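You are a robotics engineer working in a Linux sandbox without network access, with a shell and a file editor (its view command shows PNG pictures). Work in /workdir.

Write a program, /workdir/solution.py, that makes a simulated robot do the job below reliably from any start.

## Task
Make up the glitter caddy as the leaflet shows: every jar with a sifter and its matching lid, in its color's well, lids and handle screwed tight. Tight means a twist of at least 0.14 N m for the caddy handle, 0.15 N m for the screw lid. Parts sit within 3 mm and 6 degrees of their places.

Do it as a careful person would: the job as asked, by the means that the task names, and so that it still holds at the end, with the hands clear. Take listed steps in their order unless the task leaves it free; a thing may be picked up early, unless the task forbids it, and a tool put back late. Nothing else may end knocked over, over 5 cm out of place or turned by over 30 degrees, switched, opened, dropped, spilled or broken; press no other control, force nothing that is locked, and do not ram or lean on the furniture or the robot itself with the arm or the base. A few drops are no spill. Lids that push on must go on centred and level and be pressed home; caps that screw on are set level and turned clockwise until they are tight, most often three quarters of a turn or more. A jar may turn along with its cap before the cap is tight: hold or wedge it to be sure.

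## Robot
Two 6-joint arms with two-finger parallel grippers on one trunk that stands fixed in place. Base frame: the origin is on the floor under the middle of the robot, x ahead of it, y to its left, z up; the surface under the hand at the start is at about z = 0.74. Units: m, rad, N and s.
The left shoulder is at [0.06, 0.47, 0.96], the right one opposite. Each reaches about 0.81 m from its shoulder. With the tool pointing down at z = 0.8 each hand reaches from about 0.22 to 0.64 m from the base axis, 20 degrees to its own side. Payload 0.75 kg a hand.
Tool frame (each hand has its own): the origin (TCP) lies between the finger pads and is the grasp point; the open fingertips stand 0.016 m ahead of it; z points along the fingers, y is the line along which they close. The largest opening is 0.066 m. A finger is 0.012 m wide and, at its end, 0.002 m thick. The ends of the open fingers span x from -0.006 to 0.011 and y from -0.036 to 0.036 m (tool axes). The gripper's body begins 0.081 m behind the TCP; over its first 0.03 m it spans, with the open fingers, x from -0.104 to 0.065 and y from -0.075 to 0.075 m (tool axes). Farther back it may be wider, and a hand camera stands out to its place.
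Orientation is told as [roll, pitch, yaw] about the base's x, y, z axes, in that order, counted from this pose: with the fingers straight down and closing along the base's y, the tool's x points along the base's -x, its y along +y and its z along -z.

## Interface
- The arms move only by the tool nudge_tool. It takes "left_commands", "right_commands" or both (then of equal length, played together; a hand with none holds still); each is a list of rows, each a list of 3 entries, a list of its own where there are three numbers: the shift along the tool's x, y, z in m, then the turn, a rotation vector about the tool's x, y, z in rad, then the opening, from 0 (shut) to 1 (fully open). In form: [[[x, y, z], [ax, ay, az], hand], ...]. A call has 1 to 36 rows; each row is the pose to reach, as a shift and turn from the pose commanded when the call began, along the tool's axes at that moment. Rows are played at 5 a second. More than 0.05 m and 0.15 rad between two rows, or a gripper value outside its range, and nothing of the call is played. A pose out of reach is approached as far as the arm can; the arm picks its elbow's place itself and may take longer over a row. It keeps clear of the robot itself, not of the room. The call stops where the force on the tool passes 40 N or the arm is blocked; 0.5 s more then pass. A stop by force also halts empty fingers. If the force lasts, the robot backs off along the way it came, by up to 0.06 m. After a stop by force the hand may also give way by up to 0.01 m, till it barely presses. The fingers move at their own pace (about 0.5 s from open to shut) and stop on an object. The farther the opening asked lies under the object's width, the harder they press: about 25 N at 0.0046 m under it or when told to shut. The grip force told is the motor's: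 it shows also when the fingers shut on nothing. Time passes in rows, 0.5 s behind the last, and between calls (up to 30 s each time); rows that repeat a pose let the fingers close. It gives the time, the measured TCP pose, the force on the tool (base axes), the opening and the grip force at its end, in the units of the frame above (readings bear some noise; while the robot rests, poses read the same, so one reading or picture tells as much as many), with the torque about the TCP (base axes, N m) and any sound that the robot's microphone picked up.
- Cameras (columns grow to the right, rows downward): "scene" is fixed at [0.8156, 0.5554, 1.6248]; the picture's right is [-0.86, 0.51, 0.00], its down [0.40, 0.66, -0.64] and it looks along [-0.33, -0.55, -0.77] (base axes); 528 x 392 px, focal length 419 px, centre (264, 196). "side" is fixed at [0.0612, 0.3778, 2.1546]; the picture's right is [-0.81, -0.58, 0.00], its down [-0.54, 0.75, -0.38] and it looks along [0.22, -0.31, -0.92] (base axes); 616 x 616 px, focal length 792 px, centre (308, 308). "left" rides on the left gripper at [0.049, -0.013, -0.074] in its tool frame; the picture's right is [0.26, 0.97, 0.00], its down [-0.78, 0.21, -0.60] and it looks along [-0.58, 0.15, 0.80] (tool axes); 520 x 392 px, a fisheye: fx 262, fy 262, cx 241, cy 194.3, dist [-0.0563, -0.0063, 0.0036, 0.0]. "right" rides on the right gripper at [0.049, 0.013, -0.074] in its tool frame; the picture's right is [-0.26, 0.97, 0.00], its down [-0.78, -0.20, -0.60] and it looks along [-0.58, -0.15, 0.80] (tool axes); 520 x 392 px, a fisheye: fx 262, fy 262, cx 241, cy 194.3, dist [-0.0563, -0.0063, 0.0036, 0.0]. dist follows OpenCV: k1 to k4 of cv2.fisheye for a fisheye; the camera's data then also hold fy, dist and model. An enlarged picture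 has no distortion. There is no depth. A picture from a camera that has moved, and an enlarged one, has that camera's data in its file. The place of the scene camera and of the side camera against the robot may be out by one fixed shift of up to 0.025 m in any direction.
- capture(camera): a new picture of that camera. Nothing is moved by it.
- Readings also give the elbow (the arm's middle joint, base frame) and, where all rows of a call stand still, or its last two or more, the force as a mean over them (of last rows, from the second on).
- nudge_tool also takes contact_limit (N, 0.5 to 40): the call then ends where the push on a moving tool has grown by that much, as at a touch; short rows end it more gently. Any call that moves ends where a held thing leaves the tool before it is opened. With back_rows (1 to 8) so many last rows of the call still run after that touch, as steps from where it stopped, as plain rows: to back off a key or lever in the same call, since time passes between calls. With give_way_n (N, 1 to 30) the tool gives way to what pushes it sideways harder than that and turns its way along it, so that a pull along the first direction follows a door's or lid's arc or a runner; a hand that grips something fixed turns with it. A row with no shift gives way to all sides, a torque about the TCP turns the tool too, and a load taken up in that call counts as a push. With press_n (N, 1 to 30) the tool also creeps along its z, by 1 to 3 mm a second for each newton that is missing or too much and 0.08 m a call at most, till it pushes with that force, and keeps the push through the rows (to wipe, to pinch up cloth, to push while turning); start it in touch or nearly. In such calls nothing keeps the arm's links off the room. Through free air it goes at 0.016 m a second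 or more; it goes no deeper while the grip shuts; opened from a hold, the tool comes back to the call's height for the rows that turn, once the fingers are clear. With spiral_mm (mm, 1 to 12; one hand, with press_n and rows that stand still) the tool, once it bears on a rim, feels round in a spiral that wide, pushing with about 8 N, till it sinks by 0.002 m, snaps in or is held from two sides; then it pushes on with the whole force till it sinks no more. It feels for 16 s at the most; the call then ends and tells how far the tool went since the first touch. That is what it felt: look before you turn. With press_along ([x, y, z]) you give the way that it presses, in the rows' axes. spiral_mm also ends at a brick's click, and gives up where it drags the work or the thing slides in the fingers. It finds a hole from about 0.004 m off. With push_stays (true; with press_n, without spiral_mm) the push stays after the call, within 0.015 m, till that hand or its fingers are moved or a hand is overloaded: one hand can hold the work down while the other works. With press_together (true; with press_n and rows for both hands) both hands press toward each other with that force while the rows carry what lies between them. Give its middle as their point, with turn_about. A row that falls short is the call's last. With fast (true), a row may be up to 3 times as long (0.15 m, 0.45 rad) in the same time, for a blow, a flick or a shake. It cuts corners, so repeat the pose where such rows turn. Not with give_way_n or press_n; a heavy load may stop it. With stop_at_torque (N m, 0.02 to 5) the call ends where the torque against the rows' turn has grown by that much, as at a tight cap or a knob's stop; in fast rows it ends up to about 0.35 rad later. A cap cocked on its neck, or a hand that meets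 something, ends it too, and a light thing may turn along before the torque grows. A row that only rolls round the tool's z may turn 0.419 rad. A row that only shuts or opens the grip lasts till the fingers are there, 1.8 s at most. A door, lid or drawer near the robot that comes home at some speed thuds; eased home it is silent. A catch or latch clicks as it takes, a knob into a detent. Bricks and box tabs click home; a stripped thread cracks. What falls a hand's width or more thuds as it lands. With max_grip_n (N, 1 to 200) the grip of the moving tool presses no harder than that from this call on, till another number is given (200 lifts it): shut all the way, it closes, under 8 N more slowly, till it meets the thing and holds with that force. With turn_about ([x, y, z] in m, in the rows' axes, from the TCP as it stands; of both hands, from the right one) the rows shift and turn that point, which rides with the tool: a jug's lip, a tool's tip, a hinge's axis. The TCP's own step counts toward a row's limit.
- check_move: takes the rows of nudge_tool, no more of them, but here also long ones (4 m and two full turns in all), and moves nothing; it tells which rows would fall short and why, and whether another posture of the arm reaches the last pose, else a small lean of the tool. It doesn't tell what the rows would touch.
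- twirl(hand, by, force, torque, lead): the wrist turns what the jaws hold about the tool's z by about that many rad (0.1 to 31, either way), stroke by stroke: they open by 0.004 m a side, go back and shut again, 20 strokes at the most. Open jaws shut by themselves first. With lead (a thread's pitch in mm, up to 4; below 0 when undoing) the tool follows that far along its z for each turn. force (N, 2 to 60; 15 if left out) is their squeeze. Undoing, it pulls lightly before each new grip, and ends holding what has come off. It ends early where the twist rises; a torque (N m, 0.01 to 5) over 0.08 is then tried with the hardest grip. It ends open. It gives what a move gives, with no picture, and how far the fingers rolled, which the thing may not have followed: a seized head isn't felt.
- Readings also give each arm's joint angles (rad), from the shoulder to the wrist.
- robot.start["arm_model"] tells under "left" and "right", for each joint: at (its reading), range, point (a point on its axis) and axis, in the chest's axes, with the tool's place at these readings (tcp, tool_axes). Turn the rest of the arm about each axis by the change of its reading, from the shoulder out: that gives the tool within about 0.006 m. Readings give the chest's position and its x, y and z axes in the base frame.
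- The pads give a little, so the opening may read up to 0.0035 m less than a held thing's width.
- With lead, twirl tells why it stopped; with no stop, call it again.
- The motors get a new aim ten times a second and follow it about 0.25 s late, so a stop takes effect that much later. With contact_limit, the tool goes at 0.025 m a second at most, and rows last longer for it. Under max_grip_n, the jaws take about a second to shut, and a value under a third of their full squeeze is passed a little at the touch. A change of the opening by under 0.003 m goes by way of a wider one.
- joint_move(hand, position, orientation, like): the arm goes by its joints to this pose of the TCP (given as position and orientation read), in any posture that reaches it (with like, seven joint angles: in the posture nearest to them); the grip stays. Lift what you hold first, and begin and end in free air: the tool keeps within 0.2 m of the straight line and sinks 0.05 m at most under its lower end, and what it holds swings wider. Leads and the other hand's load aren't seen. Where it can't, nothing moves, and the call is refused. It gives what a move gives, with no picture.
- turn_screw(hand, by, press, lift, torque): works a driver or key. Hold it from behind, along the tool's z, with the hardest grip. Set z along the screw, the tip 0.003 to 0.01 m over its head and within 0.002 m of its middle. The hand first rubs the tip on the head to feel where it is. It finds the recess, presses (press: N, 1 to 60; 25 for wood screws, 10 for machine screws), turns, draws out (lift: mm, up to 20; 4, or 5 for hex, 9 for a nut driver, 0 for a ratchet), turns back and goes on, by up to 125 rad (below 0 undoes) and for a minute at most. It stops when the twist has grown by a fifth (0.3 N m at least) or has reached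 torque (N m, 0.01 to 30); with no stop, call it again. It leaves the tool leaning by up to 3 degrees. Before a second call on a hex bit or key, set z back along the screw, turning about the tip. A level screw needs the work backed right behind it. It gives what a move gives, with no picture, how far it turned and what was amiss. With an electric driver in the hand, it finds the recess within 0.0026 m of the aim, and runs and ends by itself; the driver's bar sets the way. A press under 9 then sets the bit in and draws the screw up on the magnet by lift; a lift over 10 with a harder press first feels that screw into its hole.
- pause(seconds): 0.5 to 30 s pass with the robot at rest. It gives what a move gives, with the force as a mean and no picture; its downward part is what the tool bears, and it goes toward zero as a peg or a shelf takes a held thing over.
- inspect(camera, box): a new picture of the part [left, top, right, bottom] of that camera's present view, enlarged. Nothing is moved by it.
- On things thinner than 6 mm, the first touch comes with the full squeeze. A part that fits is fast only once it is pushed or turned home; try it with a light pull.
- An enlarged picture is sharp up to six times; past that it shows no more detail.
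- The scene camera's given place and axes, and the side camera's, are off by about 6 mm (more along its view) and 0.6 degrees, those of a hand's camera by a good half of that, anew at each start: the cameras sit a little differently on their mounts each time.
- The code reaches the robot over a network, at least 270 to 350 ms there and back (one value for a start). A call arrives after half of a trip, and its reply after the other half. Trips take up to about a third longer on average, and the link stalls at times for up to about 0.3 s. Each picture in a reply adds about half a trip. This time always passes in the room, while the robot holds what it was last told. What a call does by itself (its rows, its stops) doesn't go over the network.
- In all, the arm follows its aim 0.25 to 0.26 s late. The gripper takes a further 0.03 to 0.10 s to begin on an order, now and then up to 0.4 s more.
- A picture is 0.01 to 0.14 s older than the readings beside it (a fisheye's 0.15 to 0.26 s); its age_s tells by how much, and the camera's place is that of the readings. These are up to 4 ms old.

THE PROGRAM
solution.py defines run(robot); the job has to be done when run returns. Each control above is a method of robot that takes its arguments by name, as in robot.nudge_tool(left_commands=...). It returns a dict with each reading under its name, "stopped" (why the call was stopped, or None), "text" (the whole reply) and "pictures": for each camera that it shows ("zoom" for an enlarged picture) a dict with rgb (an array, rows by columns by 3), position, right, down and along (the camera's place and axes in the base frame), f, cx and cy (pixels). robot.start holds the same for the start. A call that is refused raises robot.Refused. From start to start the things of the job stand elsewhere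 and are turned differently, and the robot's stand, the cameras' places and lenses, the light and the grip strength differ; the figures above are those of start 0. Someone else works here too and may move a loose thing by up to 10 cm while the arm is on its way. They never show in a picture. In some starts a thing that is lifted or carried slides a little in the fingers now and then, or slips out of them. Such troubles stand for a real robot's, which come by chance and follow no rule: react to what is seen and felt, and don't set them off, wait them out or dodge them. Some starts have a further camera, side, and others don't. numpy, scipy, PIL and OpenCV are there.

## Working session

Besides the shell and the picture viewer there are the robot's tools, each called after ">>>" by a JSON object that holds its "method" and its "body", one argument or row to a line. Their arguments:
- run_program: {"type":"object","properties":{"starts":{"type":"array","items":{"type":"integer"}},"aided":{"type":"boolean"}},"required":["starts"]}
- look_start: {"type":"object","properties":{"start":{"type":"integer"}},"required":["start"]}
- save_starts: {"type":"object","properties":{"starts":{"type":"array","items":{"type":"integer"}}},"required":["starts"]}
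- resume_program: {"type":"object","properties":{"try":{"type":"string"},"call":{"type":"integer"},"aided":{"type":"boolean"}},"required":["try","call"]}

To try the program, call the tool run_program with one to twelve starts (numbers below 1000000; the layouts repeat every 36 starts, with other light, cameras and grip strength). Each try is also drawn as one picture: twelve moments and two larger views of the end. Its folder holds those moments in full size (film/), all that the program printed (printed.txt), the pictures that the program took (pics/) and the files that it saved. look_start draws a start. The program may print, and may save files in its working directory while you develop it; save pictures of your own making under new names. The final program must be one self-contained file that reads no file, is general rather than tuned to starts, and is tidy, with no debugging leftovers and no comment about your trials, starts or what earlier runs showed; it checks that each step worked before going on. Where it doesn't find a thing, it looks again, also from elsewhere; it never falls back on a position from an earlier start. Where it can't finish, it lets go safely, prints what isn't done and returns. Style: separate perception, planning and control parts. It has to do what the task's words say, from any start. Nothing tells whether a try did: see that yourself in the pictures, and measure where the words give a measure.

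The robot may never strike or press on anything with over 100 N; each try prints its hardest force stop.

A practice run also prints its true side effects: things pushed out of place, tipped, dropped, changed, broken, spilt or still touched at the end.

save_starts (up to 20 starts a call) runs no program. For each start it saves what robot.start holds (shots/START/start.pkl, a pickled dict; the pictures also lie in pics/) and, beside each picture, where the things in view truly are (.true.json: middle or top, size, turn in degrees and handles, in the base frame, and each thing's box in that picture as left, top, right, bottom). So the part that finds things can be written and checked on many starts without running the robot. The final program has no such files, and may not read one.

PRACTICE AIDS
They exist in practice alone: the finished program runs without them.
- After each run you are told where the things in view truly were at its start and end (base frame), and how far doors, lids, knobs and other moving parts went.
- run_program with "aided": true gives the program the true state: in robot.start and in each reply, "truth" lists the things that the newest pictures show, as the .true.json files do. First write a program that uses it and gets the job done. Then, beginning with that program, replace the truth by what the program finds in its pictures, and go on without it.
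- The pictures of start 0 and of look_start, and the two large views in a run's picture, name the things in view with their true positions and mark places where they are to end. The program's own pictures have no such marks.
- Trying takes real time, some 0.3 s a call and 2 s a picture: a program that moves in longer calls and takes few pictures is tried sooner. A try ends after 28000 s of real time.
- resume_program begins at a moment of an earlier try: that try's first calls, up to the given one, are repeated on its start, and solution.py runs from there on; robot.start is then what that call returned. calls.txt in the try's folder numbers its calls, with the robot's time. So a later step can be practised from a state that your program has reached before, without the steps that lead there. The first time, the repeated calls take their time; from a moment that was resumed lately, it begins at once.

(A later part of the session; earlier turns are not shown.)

View /workdir/view/a.png

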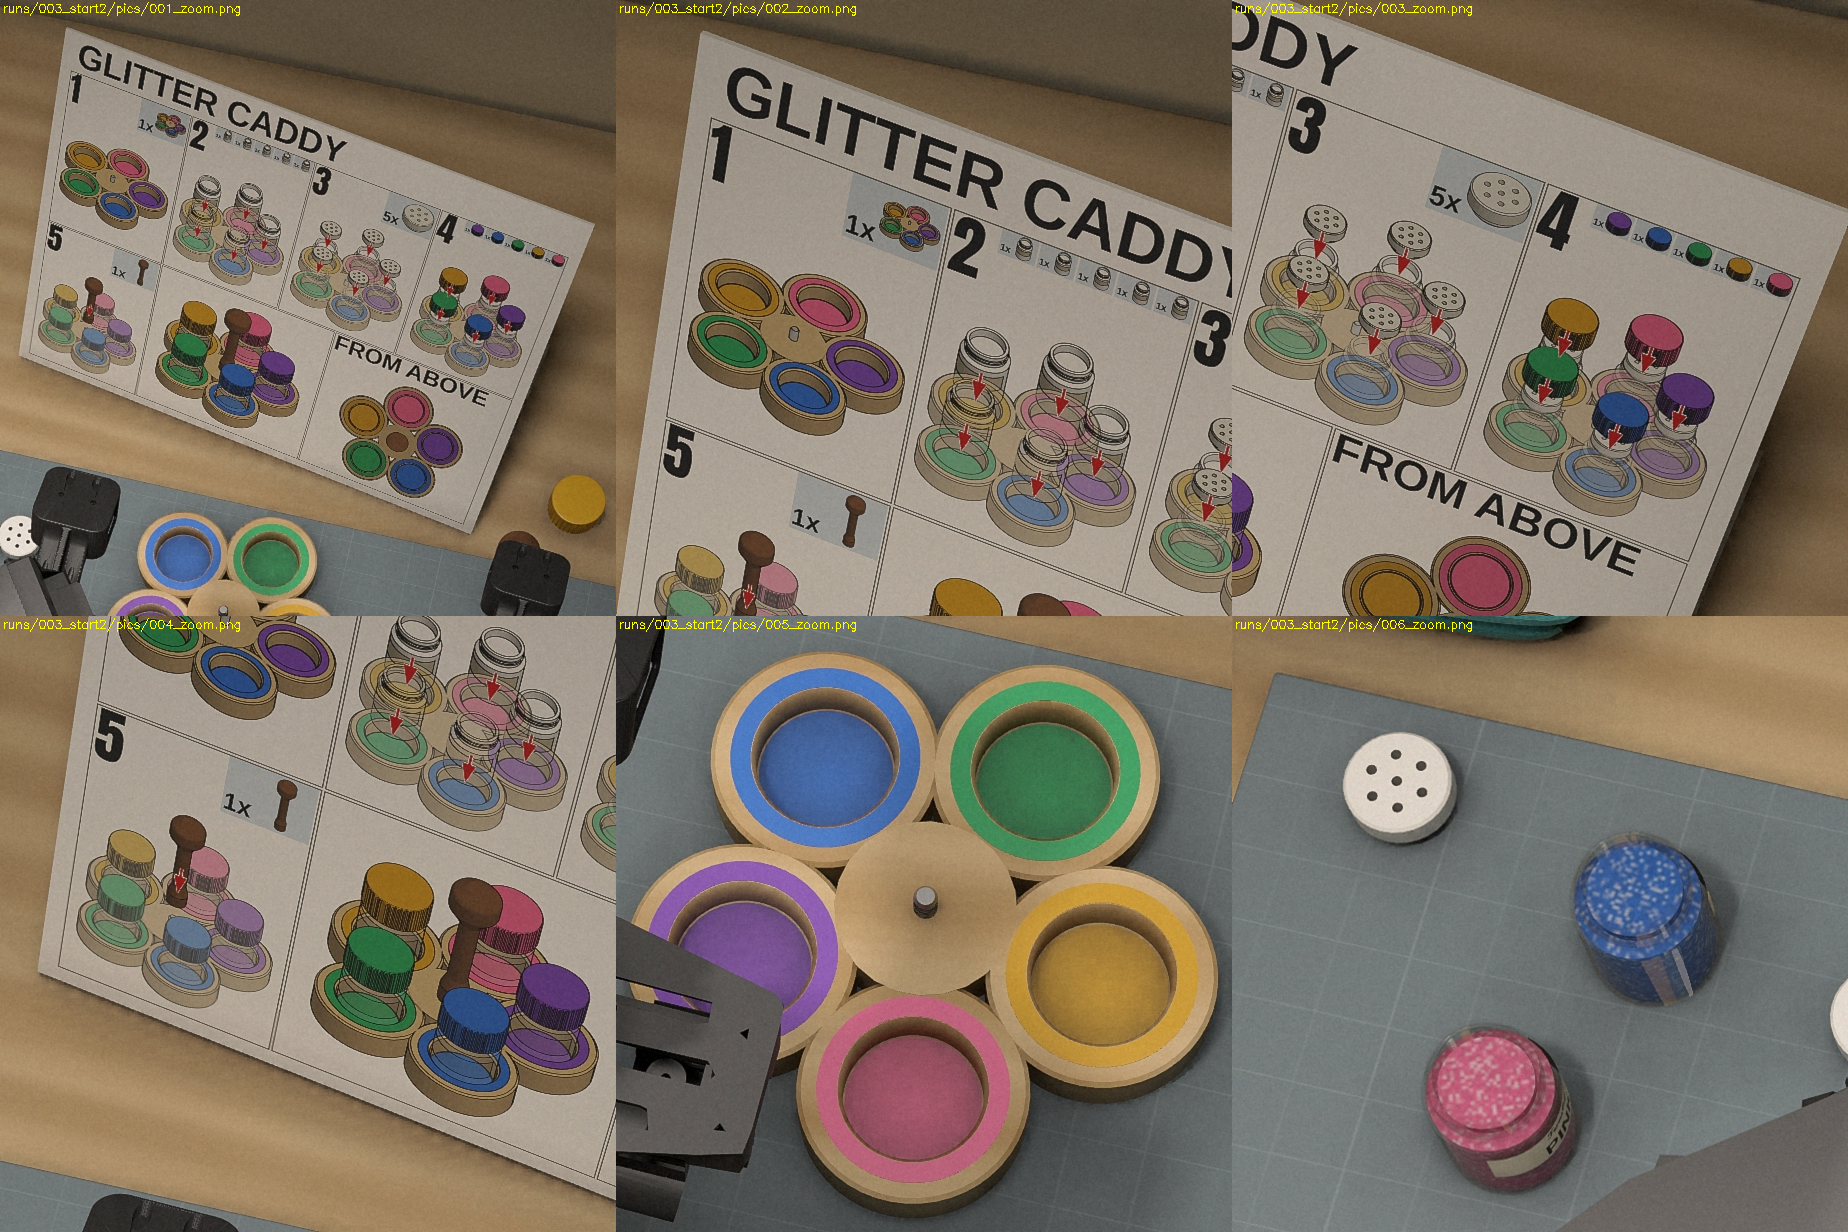

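View /workdir/view/b.png

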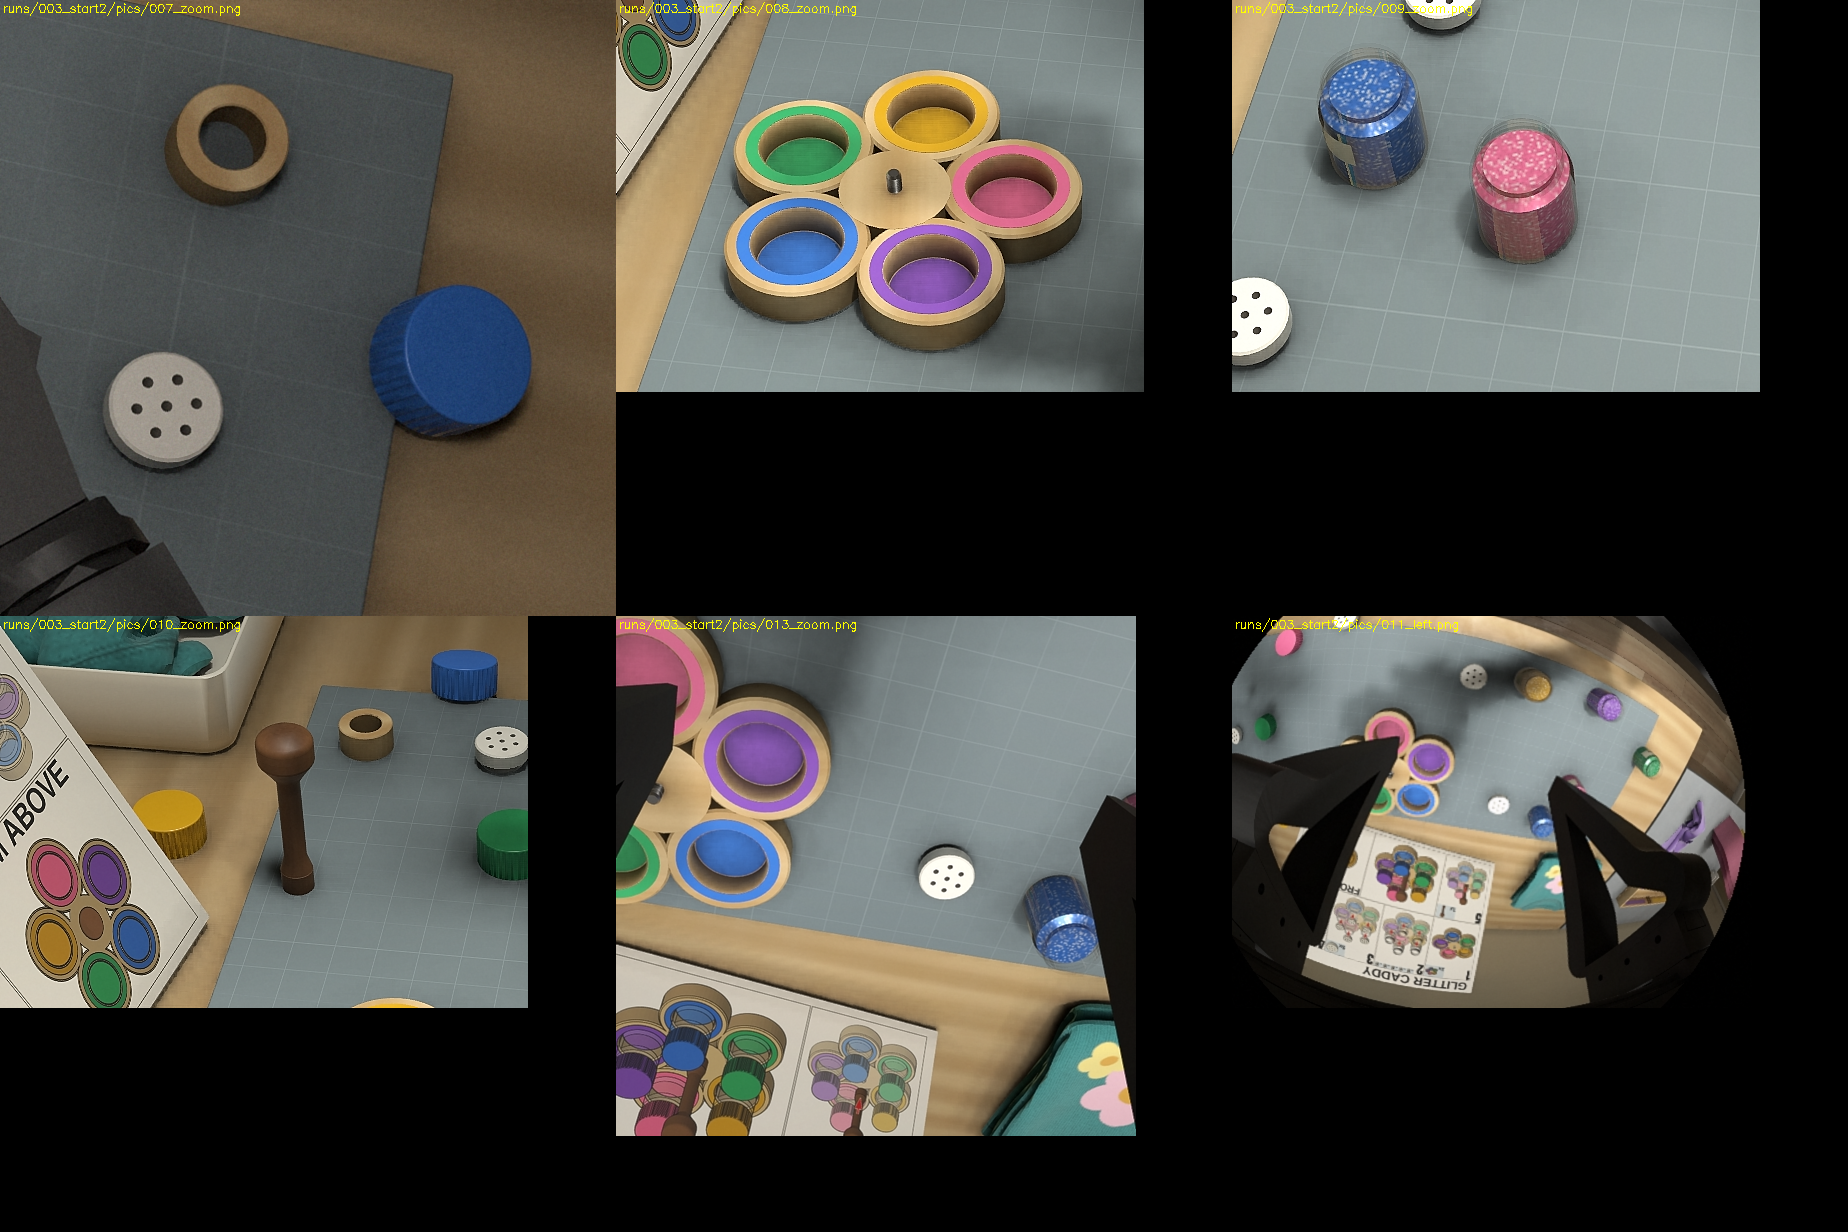

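>>> {"method": "save_starts", "body": {
  "starts": [36,37,38,39,40,76,113,150,1001,1002,1003,5004,5005,20006,20007,123456,500001,700002,900003,999999]
}}

```text
shots/36: start.pkl, pics/000_scene.true.json, pics/000_right.true.json, pics/000_left.true.json, pics/000_side.true.json
shots/37: start.pkl, pics/000_scene.true.json, pics/000_right.true.json, pics/000_left.true.json, pics/000_side.true.json
shots/38: start.pkl, pics/000_scene.true.json, pics/000_right.true.json, pics/000_left.true.json, pics/000_side.true.json
shots/39: start.pkl, pics/000_scene.true.json, pics/000_right.true.json, pics/000_left.true.json, pics/000_side.true.json
shots/40: start.pkl, pics/000_scene.true.json, pics/000_right.true.json, pics/000_left.true.json, pics/000_side.true.json
shots/76: start.pkl, pics/000_scene.true.json, pics/000_right.true.json, pics/000_left.true.json, pics/000_side.true.json
shots/113: start.pkl, pics/000_scene.true.json, pics/000_right.true.json, pics/000_left.true.json, pics/000_side.true.json
shots/150: start.pkl, pics/000_scene.true.json, pics/000_right.true.json, pics/000_left.true.json, pics/000_side.true.json
shots/1001: start.pkl, pics/000_scene.true.json, pics/000_right.true.json, pics/000_left.true.json, pics/000_side.true.json
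shots/1002: start.pkl, pics/000_scene.true.json, pics/000_right.true.json, pics/000_left.true.json, pics/000_side.true.json
shots/1003: start.pkl, pics/000_scene.true.json, pics/000_right.true.json, pics/000_left.true.json, pics/000_side.true.json
shots/5004: start.pkl, pics/000_scene.true.json, pics/000_right.true.json, pics/000_left.true.json, pics/000_side.true.json
shots/5005: start.pkl, pics/000_scene.true.json, pics/000_right.true.json, pics/000_left.true.json, pics/000_side.true.json
shots/20006: start.pkl, pics/000_scene.true.json, pics/000_right.true.json, pics/000_left.true.json, pics/000_side.true.json
shots/20007: start.pkl, pics/000_scene.true.json, pics/000_right.true.json, pics/000_left.true.json, pics/000_side.true.json
shots/123456: start.pkl, pics/000_scene.true.json, pics/000_right.true.json, pics/000_left.true.json, pics/000_side.true.json
shots/500001: start.pkl, pics/000_scene.true.json, pics/000_right.true.json, pics/000_left.true.json, pics/000_side.true.json
shots/700002: start.pkl, pics/000_scene.true.json, pics/000_right.true.json, pics/000_left.true.json, pics/000_side.true.json
shots/900003: start.pkl, pics/000_scene.true.json, pics/000_right.true.json, pics/000_left.true.json, pics/000_side.true.json
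shots/999999: start.pkl, pics/000_scene.true.json, pics/000_right.true.json, pics/000_left.true.json, pics/000_side.true.json
```

```bash
cd /workdir; cat > tools/pnp0.py <<'E'
import pickle,json,glob,os,numpy as np
from scipy.optimize import least_squares
from scipy.spatial.transform import Rotation as Rot
np.set_printoptions(precision=1,suppress=True,linewidth=200)
def proj(c,R,t,P):
    d=(P-t)@R
    if c.get('model')=='fisheye':
        r=np.hypot(d[:,0],d[:,1]);th=np.arctan2(r,d[:,2]);k=c['dist']
        td=th*(1+k[0]*th**2+k[1]*th**4+k[2]*th**6)
        return np.c_[c['cx']+c['f']*td*d[:,0]/r,c['cy']+c['fy']*td*d[:,1]/r]
    return np.c_[c['cx']+c['f']*d[:,0]/d[:,2],c['cy']+c['f']*d[:,1]/d[:,2]]
for s in sorted(map(int,os.listdir('shots'))):
    d=pickle.load(open(f'shots/{s}/start.pkl','rb'))
    if s>35:
        p=d['pictures']
        T=json.load(open(f'shots/{s}/pics/000_scene.true.json'))['things']
        print(s,s%36,list(p),p['scene']['position'],p['scene']['f'],p['scene']['rgb'].shape,p['left']['f'],p['left']['cx'],p['left']['rgb'].shape,p['left'].get('dist'),T[0]['centre'],T[1]['centre'],d['left_position'],d['arm_model']['left']['point'][1],d['chest position'])
print(json.load(open('shots/2/pics/000_left.true.json')))
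E
python3 tools/pnp0.py
```

```text
36 0 ['scene', 'right', 'left', 'side'] [ 0.9 -0.5  1.7] 378.0 (392, 528, 3) 262.0 241.0 (392, 520, 3) [-0.1 -0.   0.   0. ] [0.536, -0.05, 0.765] [0.542, 0.376, 0.756] [0.3484, 0.0501, 0.9622] [0.06, 0.47, 0.0] [0.0001, -0.0, 0.96]
37 1 ['scene', 'right', 'left', 'side'] [0.8 0.7 1.4] 407.7 (392, 528, 3) 262.0 241.0 (392, 520, 3) [-0.1 -0.   0.   0. ] [0.536, -0.05, 0.765] [0.634, 0.337, 0.756] [0.3509, 0.0221, 0.9624] [0.06, 0.47, 0.0] [-0.0001, 0.0002, 0.96]
38 2 ['scene', 'right', 'left', 'side'] [0.3 1.1 1.6] 538.5 (392, 528, 3) 262.0 241.0 (392, 520, 3) [-0.1 -0.   0.   0. ] [0.502, 0.011, 0.765] [0.58, 0.373, 0.756] [0.3277, 0.1314, 1.0242] [0.06, 0.47, 0.0] [-0.0001, 0.0003, 0.9601]
39 3 ['scene', 'right', 'left', 'side'] [-0.3  1.   2.1] 538.5 (392, 528, 3) 262.0 241.0 (392, 520, 3) [-0.1 -0.   0.   0. ] [0.486, 0.0, 0.765] [0.557, 0.223, 0.756] [0.3441, 0.0779, 0.9923] [0.06, 0.47, 0.0] [0.0001, 0.0001, 0.96]
40 4 ['scene', 'right', 'left', 'side'] [-0.3  0.4  1.5] 538.5 (392, 528, 3) 262.0 241.0 (392, 520, 3) [-0.1 -0.   0.   0. ] [0.503, -0.119, 0.765] [0.279, -0.008, 0.753] [0.3429, 0.0811, 1.0192] [0.06, 0.47, 0.0] [-0.0, 0.0002, 0.9601]
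76 4 ['scene', 'right', 'left', 'side'] [0.6 0.8 1.9] 538.5 (392, 528, 3) 262.0 241.0 (392, 520, 3) [-0.1 -0.   0.   0. ] [0.503, -0.119, 0.765] [0.279, -0.008, 0.753] [0.2822, 0.0605, 1.0509] [0.06, 0.47, 0.0] [0.0001, 0.0001, 0.96]
113 5 ['scene', 'right', 'left', 'side'] [ 0.8 -0.6  1.7] 410.6 (392, 528, 3) 262.0 241.0 (392, 520, 3) [-0.1 -0.   0.   0. ] [0.536, -0.05, 0.765] [0.328, 0.329, 0.753] [0.3459, 0.0666, 1.0215] [0.06, 0.47, 0.0] [0.0, -0.0001, 0.9599]
150 6 ['scene', 'right', 'left', 'side'] [ 0.9 -0.6  1.6] 389.8 (392, 528, 3) 262.0 241.0 (392, 520, 3) [-0.1 -0.   0.   0. ] [0.516, -0.038, 0.765] [0.385, 0.288, 0.756] [0.3386, 0.0983, 0.9915] [0.06, 0.47, 0.0] [-0.0001, 0.0, 0.9601]
1001 29 ['scene', 'right', 'left', 'side'] [0.7 0.8 1.9] 529.2 (392, 528, 3) 262.0 241.0 (392, 520, 3) [-0.1 -0.   0.   0. ] [0.518, 0.008, 0.765] [0.291, 0.338, 0.756] [0.3476, 0.0534, 0.9923] [0.06, 0.47, 0.0] [-0.0, 0.0001, 0.96]
1002 30 ['scene', 'right', 'left', 'side'] [0.2 0.6 1.5] 399.9 (392, 528, 3) 262.0 241.0 (392, 520, 3) [-0.1 -0.   0.   0. ] [0.513, -0.064, 0.765] [0.426, 0.277, 0.756] [0.2777, 0.0772, 1.0854] [0.06, 0.47, 0.0] [-0.0002, -0.0, 0.9599]
1003 31 ['scene', 'right', 'left', 'side'] [0.1 0.8 1.4] 448.2 (392, 528, 3) 262.0 241.0 (392, 520, 3) [-0.1 -0.   0.   0. ] [0.486, -0.05, 0.765] [0.275, 0.147, 0.752] [0.2767, 0.0826, 1.0644] [0.06, 0.47, 0.0] [0.0, 0.0, 0.9601]
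5004 0 ['scene', 'right', 'left', 'side'] [0.6 0.8 1.5] 427.6 (392, 528, 3) 262.0 241.0 (392, 520, 3) [-0.1 -0.   0.   0. ] [0.536, -0.05, 0.765] [0.542, 0.376, 0.756] [0.2809, 0.0679, 1.073] [0.06, 0.47, 0.0] [0.0002, -0.0001, 0.9601]
5005 1 ['scene', 'right', 'left', 'side'] [-0.7  0.9  1.9] 538.5 (392, 528, 3) 262.0 241.0 (392, 520, 3) [-0.1 -0.   0.   0. ] [0.536, -0.05, 0.765] [0.634, 0.337, 0.756] [0.3518, -0.0028, 0.9614] [0.06, 0.47, 0.0] [-0.0002, -0.0001, 0.9599]
20006 26 ['scene', 'right', 'left', 'side'] [-0.1  0.9  2.1] 538.5 (392, 528, 3) 262.0 241.0 (392, 520, 3) [-0.1 -0.   0.   0. ] [0.536, -0.05, 0.765] [0.379, 0.319, 0.756] [0.2792, 0.0736, 1.0861] [0.06, 0.47, 0.0] [-0.0001, -0.0001, 0.96]
20007 27 ['scene', 'right', 'left', 'side'] [0.3 0.8 1.4] 411.8 (392, 528, 3) 262.0 241.0 (392, 520, 3) [-0.1 -0.   0.   0. ] [0.481, -0.06, 0.765] [0.487, 0.301, 0.756] [0.334, 0.1134, 1.0309] [0.06, 0.47, 0.0] [0.0001, 0.0002, 0.9601]
123456 12 ['scene', 'right', 'left', 'side'] [0.3 0.7 1.4] 413.7 (392, 528, 3) 262.0 241.0 (392, 520, 3) [-0.1 -0.   0.   0. ] [0.486, 0.0, 0.765] [0.467, 0.396, 0.756] [0.2718, 0.0966, 1.0557] [0.06, 0.47, 0.0] [-0.0, -0.0, 0.96]
500001 33 ['scene', 'right', 'left', 'side'] [0.7 0.8 1.4] 405.9 (392, 528, 3) 262.0 241.0 (392, 520, 3) [-0.1 -0.   0.   0. ] [0.486, 0.0, 0.765] [0.465, 0.129, 0.756] [0.3403, 0.0918, 0.9939] [0.06, 0.47, 0.0] [-0.0, 0.0, 0.9602]
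700002 18 ['scene', 'right', 'left', 'side'] [0.5 0.5 1.7] 351.8 (392, 528, 3) 262.0 241.0 (392, 520, 3) [-0.1 -0.   0.   0. ] [0.506, -0.061, 0.765] [0.324, 0.15, 0.756] [0.2858, 0.0346, 1.0548] [0.06, 0.47, 0.0] [0.0001, -0.0001, 0.9599]
900003 3 ['scene', 'right', 'left', 'side'] [0.6 0.9 1.9] 515.5 (392, 528, 3) 262.0 241.0 (392, 520, 3) [-0.1 -0.   0.   0. ] [0.486, 0.0, 0.765] [0.557, 0.223, 0.756] [0.3459, 0.067, 1.0311] [0.06, 0.47, 0.0] [-0.0, -0.0002, 0.96]
999999 27 ['scene', 'right', 'left', 'side'] [0.7 0.7 1.4] 436.3 (392, 528, 3) 262.0 241.0 (392, 520, 3) [-0.1 -0.   0.   0. ] [0.481, -0.06, 0.765] [0.487, 0.301, 0.756] [0.3341, 0.1129, 1.007] [0.06, 0.47, 0.0] [0.0001, -0.0001, 0.9599]
{'time_s': 0.0, 'things': [{'name': 'caddy base', 'centre': [0.502, 0.011, 0.765], 'size': [0.194, 0.188, 0.034], 'yaw': 100.0, 'tilt': 0, 'foot_top_z': [0.748, 0.782], 'box': [106, 88, 224, 201]}, {'name': 'sifter', 'centre': [0.58, 0.373, 0.756], 'size': [0.036, 0.036, 0.016], 'yaw': 78.0, 'tilt': 0, 'foot_top_z': [0.748, 0.763]}, {'name': 'sealed glitter jar', 'centre': [0.475, 0.305, 0.776], 'size': [0.044, 0.044, 0.056], 'yaw': -1.0, 'tilt': 0, 'foot_top_z': [0.748, 0.804], 'box': [330, 157, 355, 178]}, {'name': 'sifter', 'centre': [0.538, 0.194, 0.756], 'size': [0.036, 0.036, 0.016], 'yaw': 125.0, 'tilt': 0, 'foot_top_z': [0.748, 0.763], 'box': [256, 178, 277, 198]}, {'name': 'sealed glitter jar', 'centre': [0.328, 0.178, 0.776], 'size': [0.044, 0.044, 0.056], 'yaw': -64.0, 'tilt': 0, 'foot_top_z': [0.748, 0.804], 'box': [281, 50, 324, 89]}, {'name': 'sifter', 'centre': [0.341, 0.101, 0.756], 'size': [0.036, 0.036, 0.016], 'yaw': 8.0, 'tilt': 0, 'foot_top_z': [0.748, 0.763], 'box': [228, 48, 256, 74]}, {'name': 'sealed glitter jar', 'centre': [0.375, 0.429, 0.776], 'size':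 [0.044, 0.044, 0.056], 'yaw': -102.0, 'tilt': 0, 'foot_top_z': [0.748, 0.804], 'box': [398, 128, 432, 165]}, {'name': 'sifter', 'centre': [0.275, -0.097, 0.752], 'size': [0.036, 0.036, 0.016], 'yaw': -19.0, 'tilt': 22, 'foot_top_z': [0.737, 0.768], 'box': [95, -14, 132, 18]}, {'name': 'sealed glitter jar', 'centre': [0.549, 0.277, 0.776], 'size': [0.044, 0.044, 0.056], 'yaw': 96.0, 'tilt': 0, 'foot_top_z': [0.748, 0.804], 'box': [295, 189, 323, 227]}, {'name': 'sifter', 'centre': [0.478, -0.355, 0.756], 'size': [0.036, 0.036, 0.016], 'yaw': -11.0, 'tilt': 0, 'foot_top_z': [0.748, 0.763], 'box': [-5, 106, 13, 131]}, {'name': 'sealed glitter jar', 'centre': [0.316, 0.291, 0.776], 'size': [0.044, 0.044, 0.056], 'yaw': -147.0, 'tilt': 0, 'foot_top_z': [0.748, 0.804], 'box': [351, 68, 396, 110]}, {'name': 'caddy handle', 'centre': [0.585, -0.206, 0.804], 'size': [0.034, 0.034, 0.112], 'yaw': -2.0, 'tilt': 0, 'foot_top_z': [0.748, 0.86]}, {'name': 'screw lid', 'centre': [0.304, -0.197, 0.759], 'size': [0.046, 0.046, 0.022], 'yaw': -91.0, 'tilt': 0, 'foot_top_z': [0.748, 0.77], 'box': [34, 1, 81, 50]}, {'name': 'screw lid', 'centre': [0.678, -0.254, 0.751], 'size': [0.046, 0.046, 0.022], 'yaw': 163.0, 'tilt': 0, 'foot_top_z': [0.74, 0.762]}, {'name': 'screw lid', 'centre': [0.457, -0.251, 0.759], 'size': [0.046, 0.046, 0.022], 'yaw': 124.0, 'tilt': 0, 'foot_top_z': [0.748, 0.77], 'box': [19, 92, 48, 129]}, {'name': 'screw lid', 'centre': [0.516, -0.442, 0.756], 'size': [0.046, 0.046, 0.022], 'yaw': -22.0, 'tilt': 15, 'foot_top_z': [0.738, 0.775], 'box': [-22, 118, -3, 146]}]}
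```

```bash
cd /workdir; cat > tools/pnp0.py <<'E'
import pickle,json,glob,os,numpy as np
from scipy.optimize import least_squares
from scipy.spatial.transform import Rotation as Rot
np.set_printoptions(precision=1,suppress=True,linewidth=200)
def proj(c,R,t,P):
    d=(P-t)@R
    if c.get('model')=='fisheye':
        r=np.hypot(d[:,0],d[:,1]);th=np.arctan2(r,d[:,2]);k=c['dist']
        td=th*(1+k[0]*th**2+k[1]*th**4+k[2]*th**6)
        return np.c_[c['cx']+c['f']*td*d[:,0]/r,c['cy']+c['fy']*td*d[:,1]/r]
    return np.c_[c['cx']+c['f']*d[:,0]/d[:,2],c['cy']+c['f']*d[:,1]/d[:,2]]
for s in range(14):
    d=pickle.load(open(f'shots/{s}/start.pkl','rb'))
    for cam in ('left','right','scene'):
        c=d['pictures'][cam]
        T=[t for t in json.load(open(f'shots/{s}/pics/000_{cam}.true.json'))['things'] if 'box' in t and 'caddy' not in t['name']]
        if len(T)<6: continue
        P=np.array([t['centre'] for t in T]); uv=np.array([[(t['box'][0]+t['box'][2])/2,(t['box'][1]+t['box'][3])/2] for t in T])
        R0=np.c_[c['right'],c['down'],c['along']]
        f=lambda x: np.r_[(proj(c,Rot.from_rotvec(x[:3]).as_matrix()@R0,c['position']+x[3:],P)-uv).ravel(),x[3:]*30]
        r=least_squares(f,np.zeros(6),loss='cauchy',f_scale=1)
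        print(s,cam,len(T),'rot deg',np.degrees(r.x[:3]),'mm',r.x[3:]*1000,'res0 %.1f res %.2f'%(np.median(abs(f(np.zeros(6)))),np.median(abs(r.fun))))
E
python3 tools/pnp0.py
```

```text
0 left 11 rot deg [ 1.2 -1.  -2.1] mm [-0.1  5.4  3.4] res0 3.9 res 0.22
0 right 11 rot deg [ 4.2 -1.2  0.1] mm [-5.7 -3.2 -0.3] res0 7.2 res 0.24
0 scene 14 rot deg [ 0.8 -0.3  0.1] mm [-13.7  10.9  15.2] res0 4.2 res 0.16
1 left 9 rot deg [ 1.5 -2.1 -1.5] mm [ 3.8 -0.3 -9.5] res0 5.2 res 0.35
1 right 8 rot deg [-0.7 -0.   3.8] mm [ -9.3 -17.4  -0.9] res0 8.6 res 0.28
1 scene 14 rot deg [ 0.5 -0.1  0.1] mm [15.2  7.8  1.3] res0 2.2 res 0.19
2 left 12 rot deg [ 1.5 -1.6 -0.5] mm [ 1.5 -5.1  3.1] res0 2.4 res 0.31
2 right 10 rot deg [ 1.8 -1.3 -4. ] mm [-6.3  4.6  4.1] res0 5.3 res 0.33
2 scene 14 rot deg [0.  0.1 0.3] mm [ 6.  11.2 10.2] res0 3.4 res 0.27
3 left 11 rot deg [ 0.3 -0.1 -3. ] mm [1.1 3.9 3. ] res0 3.9 res 0.26
3 right 13 rot deg [ 2.8  0.  -2. ] mm [-7.  -1.5 -1.8] res0 6.0 res 0.21
3 scene 14 rot deg [ 0.1 -0.  -0.6] mm [ -0.6 -15.4  16. ] res0 4.6 res 0.20
4 left 12 rot deg [-0.1 -1.5 -0.4] mm [-5.6  1.4 -5.7] res0 1.4 res 0.44
4 right 13 rot deg [ 2.1 -0.8  2.7] mm [ 0.1 -3.3 -2.1] res0 4.6 res 0.25
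4 scene 14 rot deg [ 0.4 -0.7  0.5] mm [-8.2 14.6  8.1] res0 3.1 res 0.25
5 left 11 rot deg [ 2.1 -2.3 -1.5] mm [ 1.2 -0.1 -8.3] res0 4.7 res 0.51
5 right 13 rot deg [ 2.3  1.7 -0.3] mm [ 1.2 -9.1 -3.4] res0 3.3 res 0.32
5 scene 13 rot deg [ 0.2 -1.   0.3] mm [-11.3  17.2  12.3] res0 2.2 res 0.26
6 left 12 rot deg [-1.1 -3.3 -1.8] mm [-6.4 -2.5 -6.7] res0 6.2 res 0.28
6 right 10 rot deg [2.3 2.6 0.5] mm [ 16.3 -10.    6.3] res0 2.2 res 0.39
6 scene 14 rot deg [ 0.1 -0.4  0.5] mm [ 11.7 -11.4   6.4] res0 1.0 res 0.22
7 left 11 rot deg [ 0.9 -0.4 -1.6] mm [ 9.6  0.7 -0.2] res0 2.3 res 0.20
7 right 11 rot deg [ 2.3 -0.5  3.8] mm [-2.1 -5.6 -2.7] res0 9.2 res 0.35
7 scene 14 rot deg [-0.   0.1  0.5] mm [-1.1 14.  -3.7] res0 2.9 res 0.13
8 left 11 rot deg [-2.  -0.9 -0. ] mm [-7.7 -3.7  9.3] res0 3.9 res 0.27
8 right 8 rot deg [ 1.3  1.1 -1.1] mm [-2.4 -4.1 -2.3] res0 2.3 res 0.24
8 scene 13 rot deg [ 0.5 -0.5 -0.5] mm [2.  3.7 3.1] res0 3.2 res 0.11
9 left 12 rot deg [ 2.  -8.1 -1.7] mm [ -9.8  -8.7 -11.6] res0 9.3 res 0.35
9 right 11 rot deg [ 2.6 -0.3 -4.4] mm [-0.2 -5.4 -6. ] res0 5.4 res 0.21
9 scene 14 rot deg [ 0.1 -0.7 -0.6] mm [-14.6   1.8   7.8] res0 1.3 res 0.25
10 left 14 rot deg [-1.7 -1.7  8.3] mm [-4.4 -5.1 -4.2] res0 9.2 res 0.30
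10 right 12 rot deg [-2.1  0.5  0.6] mm [-3.9 -7.3  0.8] res0 8.1 res 0.22
10 scene 14 rot deg [-0.4  0.   0.1] mm [-15.    2.3   8.6] res0 4.2 res 0.25
11 left 11 rot deg [-1.7 -0.6 -0.1] mm [-0.9 -0.   4.2] res0 3.7 res 0.22
11 right 8 rot deg [-2.7 -1.5  1.7] mm [-4.1 -5.6 -4.8] res0 7.5 res 0.20
11 scene 14 rot deg [ 0.1 -0.3  0. ] mm [-18.2  11.2  12.7] res0 2.8 res 0.20
12 left 10 rot deg [-0.2  1.4 -0.7] mm [3.1 2.7 1.3] res0 1.0 res 0.30
12 right 8 rot deg [-0.7 -3.4 -1.3] mm [-10.   -5.   -6.3] res0 6.3 res 0.30
12 scene 14 rot deg [-0.1  0.   0.1] mm [-5.9 -9.1 15.1] res0 0.8 res 0.17
13 left 11 rot deg [ 0.7  1.1 -3.1] mm [6.2 4.9 1.7] res0 4.9 res 0.29
13 right 9 rot deg [ 1.  -0.9  2.2] mm [-13.7  -4.1   5.1] res0 5.8 res 0.26
13 scene 12 rot deg [-0.2 -0.9 -0.1] mm [-12.5  10.6   3.9] res0 2.4 res 0.25
```

```bash
cd /workdir; mkdir -p exp; cat > exp/lib.py <<'E'
import numpy as np, time, pickle
from scipy.spatial.transform import Rotation as Rot
np.set_printoptions(precision=2,suppress=True,linewidth=200)
DOWN=np.diag([-1.,1,-1])
def rv(v): return Rot.from_rotvec(v).as_matrix()
def lg(R): return Rot.from_matrix(R).as_rotvec()
def ori2R(o): return Rot.from_euler('xyz',o).as_matrix()@DOWN
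def R2ori(R): return Rot.from_matrix(R@DOWN.T).as_euler('xyz')
def toolR(yaw,pitch=0): return rv([0,0,yaw])@rv([0,-pitch,0])@DOWN
SH={'left':np.array([.06,.47,.96]),'right':np.array([.06,-.47,.96])}
class Arm:
    def __init__(s,robot,h):
        s.rb=robot;s.h=h;s.read(robot.start);s.cp=s.p.copy();s.cR=s.R.copy();s.g=min(1,s.gap/0.066) if s.gf<1 else 0
    def read(s,r):
        h=s.h;s.r=r
        s.p=np.array(r[h+'_position']);s.R=ori2R(r[h+'_orientation']);s.F=np.array(r[h+'_wrist_force']);s.T=np.array(r[h+'_ft_torque'])
        s.gap=r[h+'_finger_gap'];s.gf=r[h+'_finger_force'];s.q=np.array(r[h+'_joint angles'])
    def extra(s):
        return [l for l in s.r['text'].split('\n') if not l.startswith(('left_','right_','chest','time_s','left joints','right joints'))]
    def show(s,tag=''):
        print(tag,s.h,'t',s.r['time_s'],'p',s.p*1000,'dp',(s.p-s.cp)*1000,'dR',np.degrees(lg(s.R@s.cR.T)),'F',s.F,'T',s.T,'gap %.1f %.1f'%(s.gap*1000,s.gf),s.r['stopped'] or '',s.extra() or '')
    def go(s,p=None,R=None,g=None,step=.04,astep=.13,hold=0,tag='go',**kw):
        p=s.cp if p is None else np.array(p,float);R=s.cR if R is None else R;g=s.g if g is None else g
        d=s.cR.T@(p-s.cp);w=lg(s.cR.T@R)
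        n=max(1,int(np.ceil(max(np.linalg.norm(d)/step,np.linalg.norm(w)/astep))))
        n=min(n,36-hold)
        rows=[[(d*k/n).tolist(),(w*k/n).tolist(),g] for k in list(range(1,n+1))+[n]*hold]
        t=time.time()
        r=s.rb.nudge_tool(**{s.h+'_commands':rows},**kw)
        s.read(r);s.cp=p.copy();s.cR=R.copy();s.g=g
        s.show(tag+' %.1fs'%(time.time()-t))
        return r
    def jm(s,p,R):
        t=time.time()
        r=s.rb.joint_move(hand=s.h,position=list(map(float,p)),orientation=R2ori(R).tolist())
        s.read(r);s.cp=np.array(p,float);s.cR=R.copy();s.show('jm %.1fs'%(time.time()-t))
    def sync(s): s.cp=s.p.copy();s.cR=s.R.copy()
def tr(r,name): return [t for t in r['truth'] if name in t['name']]
def ts(t): return '%s %s yaw %s tilt %s'%(t['name'],t['centre'],t['yaw'],t['tilt'])
E
cat > exp/e1.py <<'E'
def run(robot):
    L=Arm(robot,'left');A=Arm(robot,'right')
    log=[]
    def snap(a):
        t=time.time()
        r=robot.capture(camera=a.h)
        c={k:v for k,v in r['pictures'][a.h].items() if k!='rgb'}
        log.append(dict(h=a.h,p=a.p,R=a.R,q=a.q,cam=c,truth=r['truth'],cp=a.cp,cR=a.cR))
        print('snap %.1f'%(time.time()-t), list(a.r['pictures']))
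    L.go([.3,.45,1.0],toolR(0))
    A.jm([.4,-.25,.98],toolR(0));snap(A)
    for p,y,pi in [([.4,-.25,.98],.8,0),([.4,-.25,.98],1.6,0),([.4,-.25,.98],2.4,0),([.4,-.25,.98],1.6,0),([.4,-.25,.98],.8,0),
                   ([.4,-.45,.95],1.2,0),([.55,-.45,.95],1.6,0),([.3,-.45,.95],1.2,0),([.3,-.15,.95],1.2,0),([.45,-.1,.95],1.2,0),([.45,-.1,.9],1.2,0),([.45,-.1,.86],1.2,0),
                   ([.45,-.1,.95],1.2,0),([.45,-.1,.95],-1.2,0),([.45,-.1,.95],-2.0,0),([.45,-.1,.95],-1.2,0),([.45,-.1,.95],.8,.3),([.4,-.25,.98],.8,-.3),([.4,-.25,.98],.8,0),([.402,-.25,.98],.8,0),([.404,-.25,.98],.8,0),([.402,-.25,.98],.8,0),([.4,-.25,.98],.8,0),([.398,-.25,.98],.8,0)]:
        A.go(p,toolR(y,pi));snap(A)
    A.go(hold=3)
    for k in [1]*6+[-1]*8: A.go(A.cp+[0,.001*k,0])
    for k in [1]*6+[-1]*8: A.go(A.cp+[0,0,.001*k])
    print(robot.check_move(right_commands=[[[-.3,0,0],[0,0,0],1]]))
    pickle.dump((log,robot.start['arm_model']),open('log.pkl','wb'))
E
cat exp/lib.py exp/e1.py > solution.py
```

```text
(no output)
```

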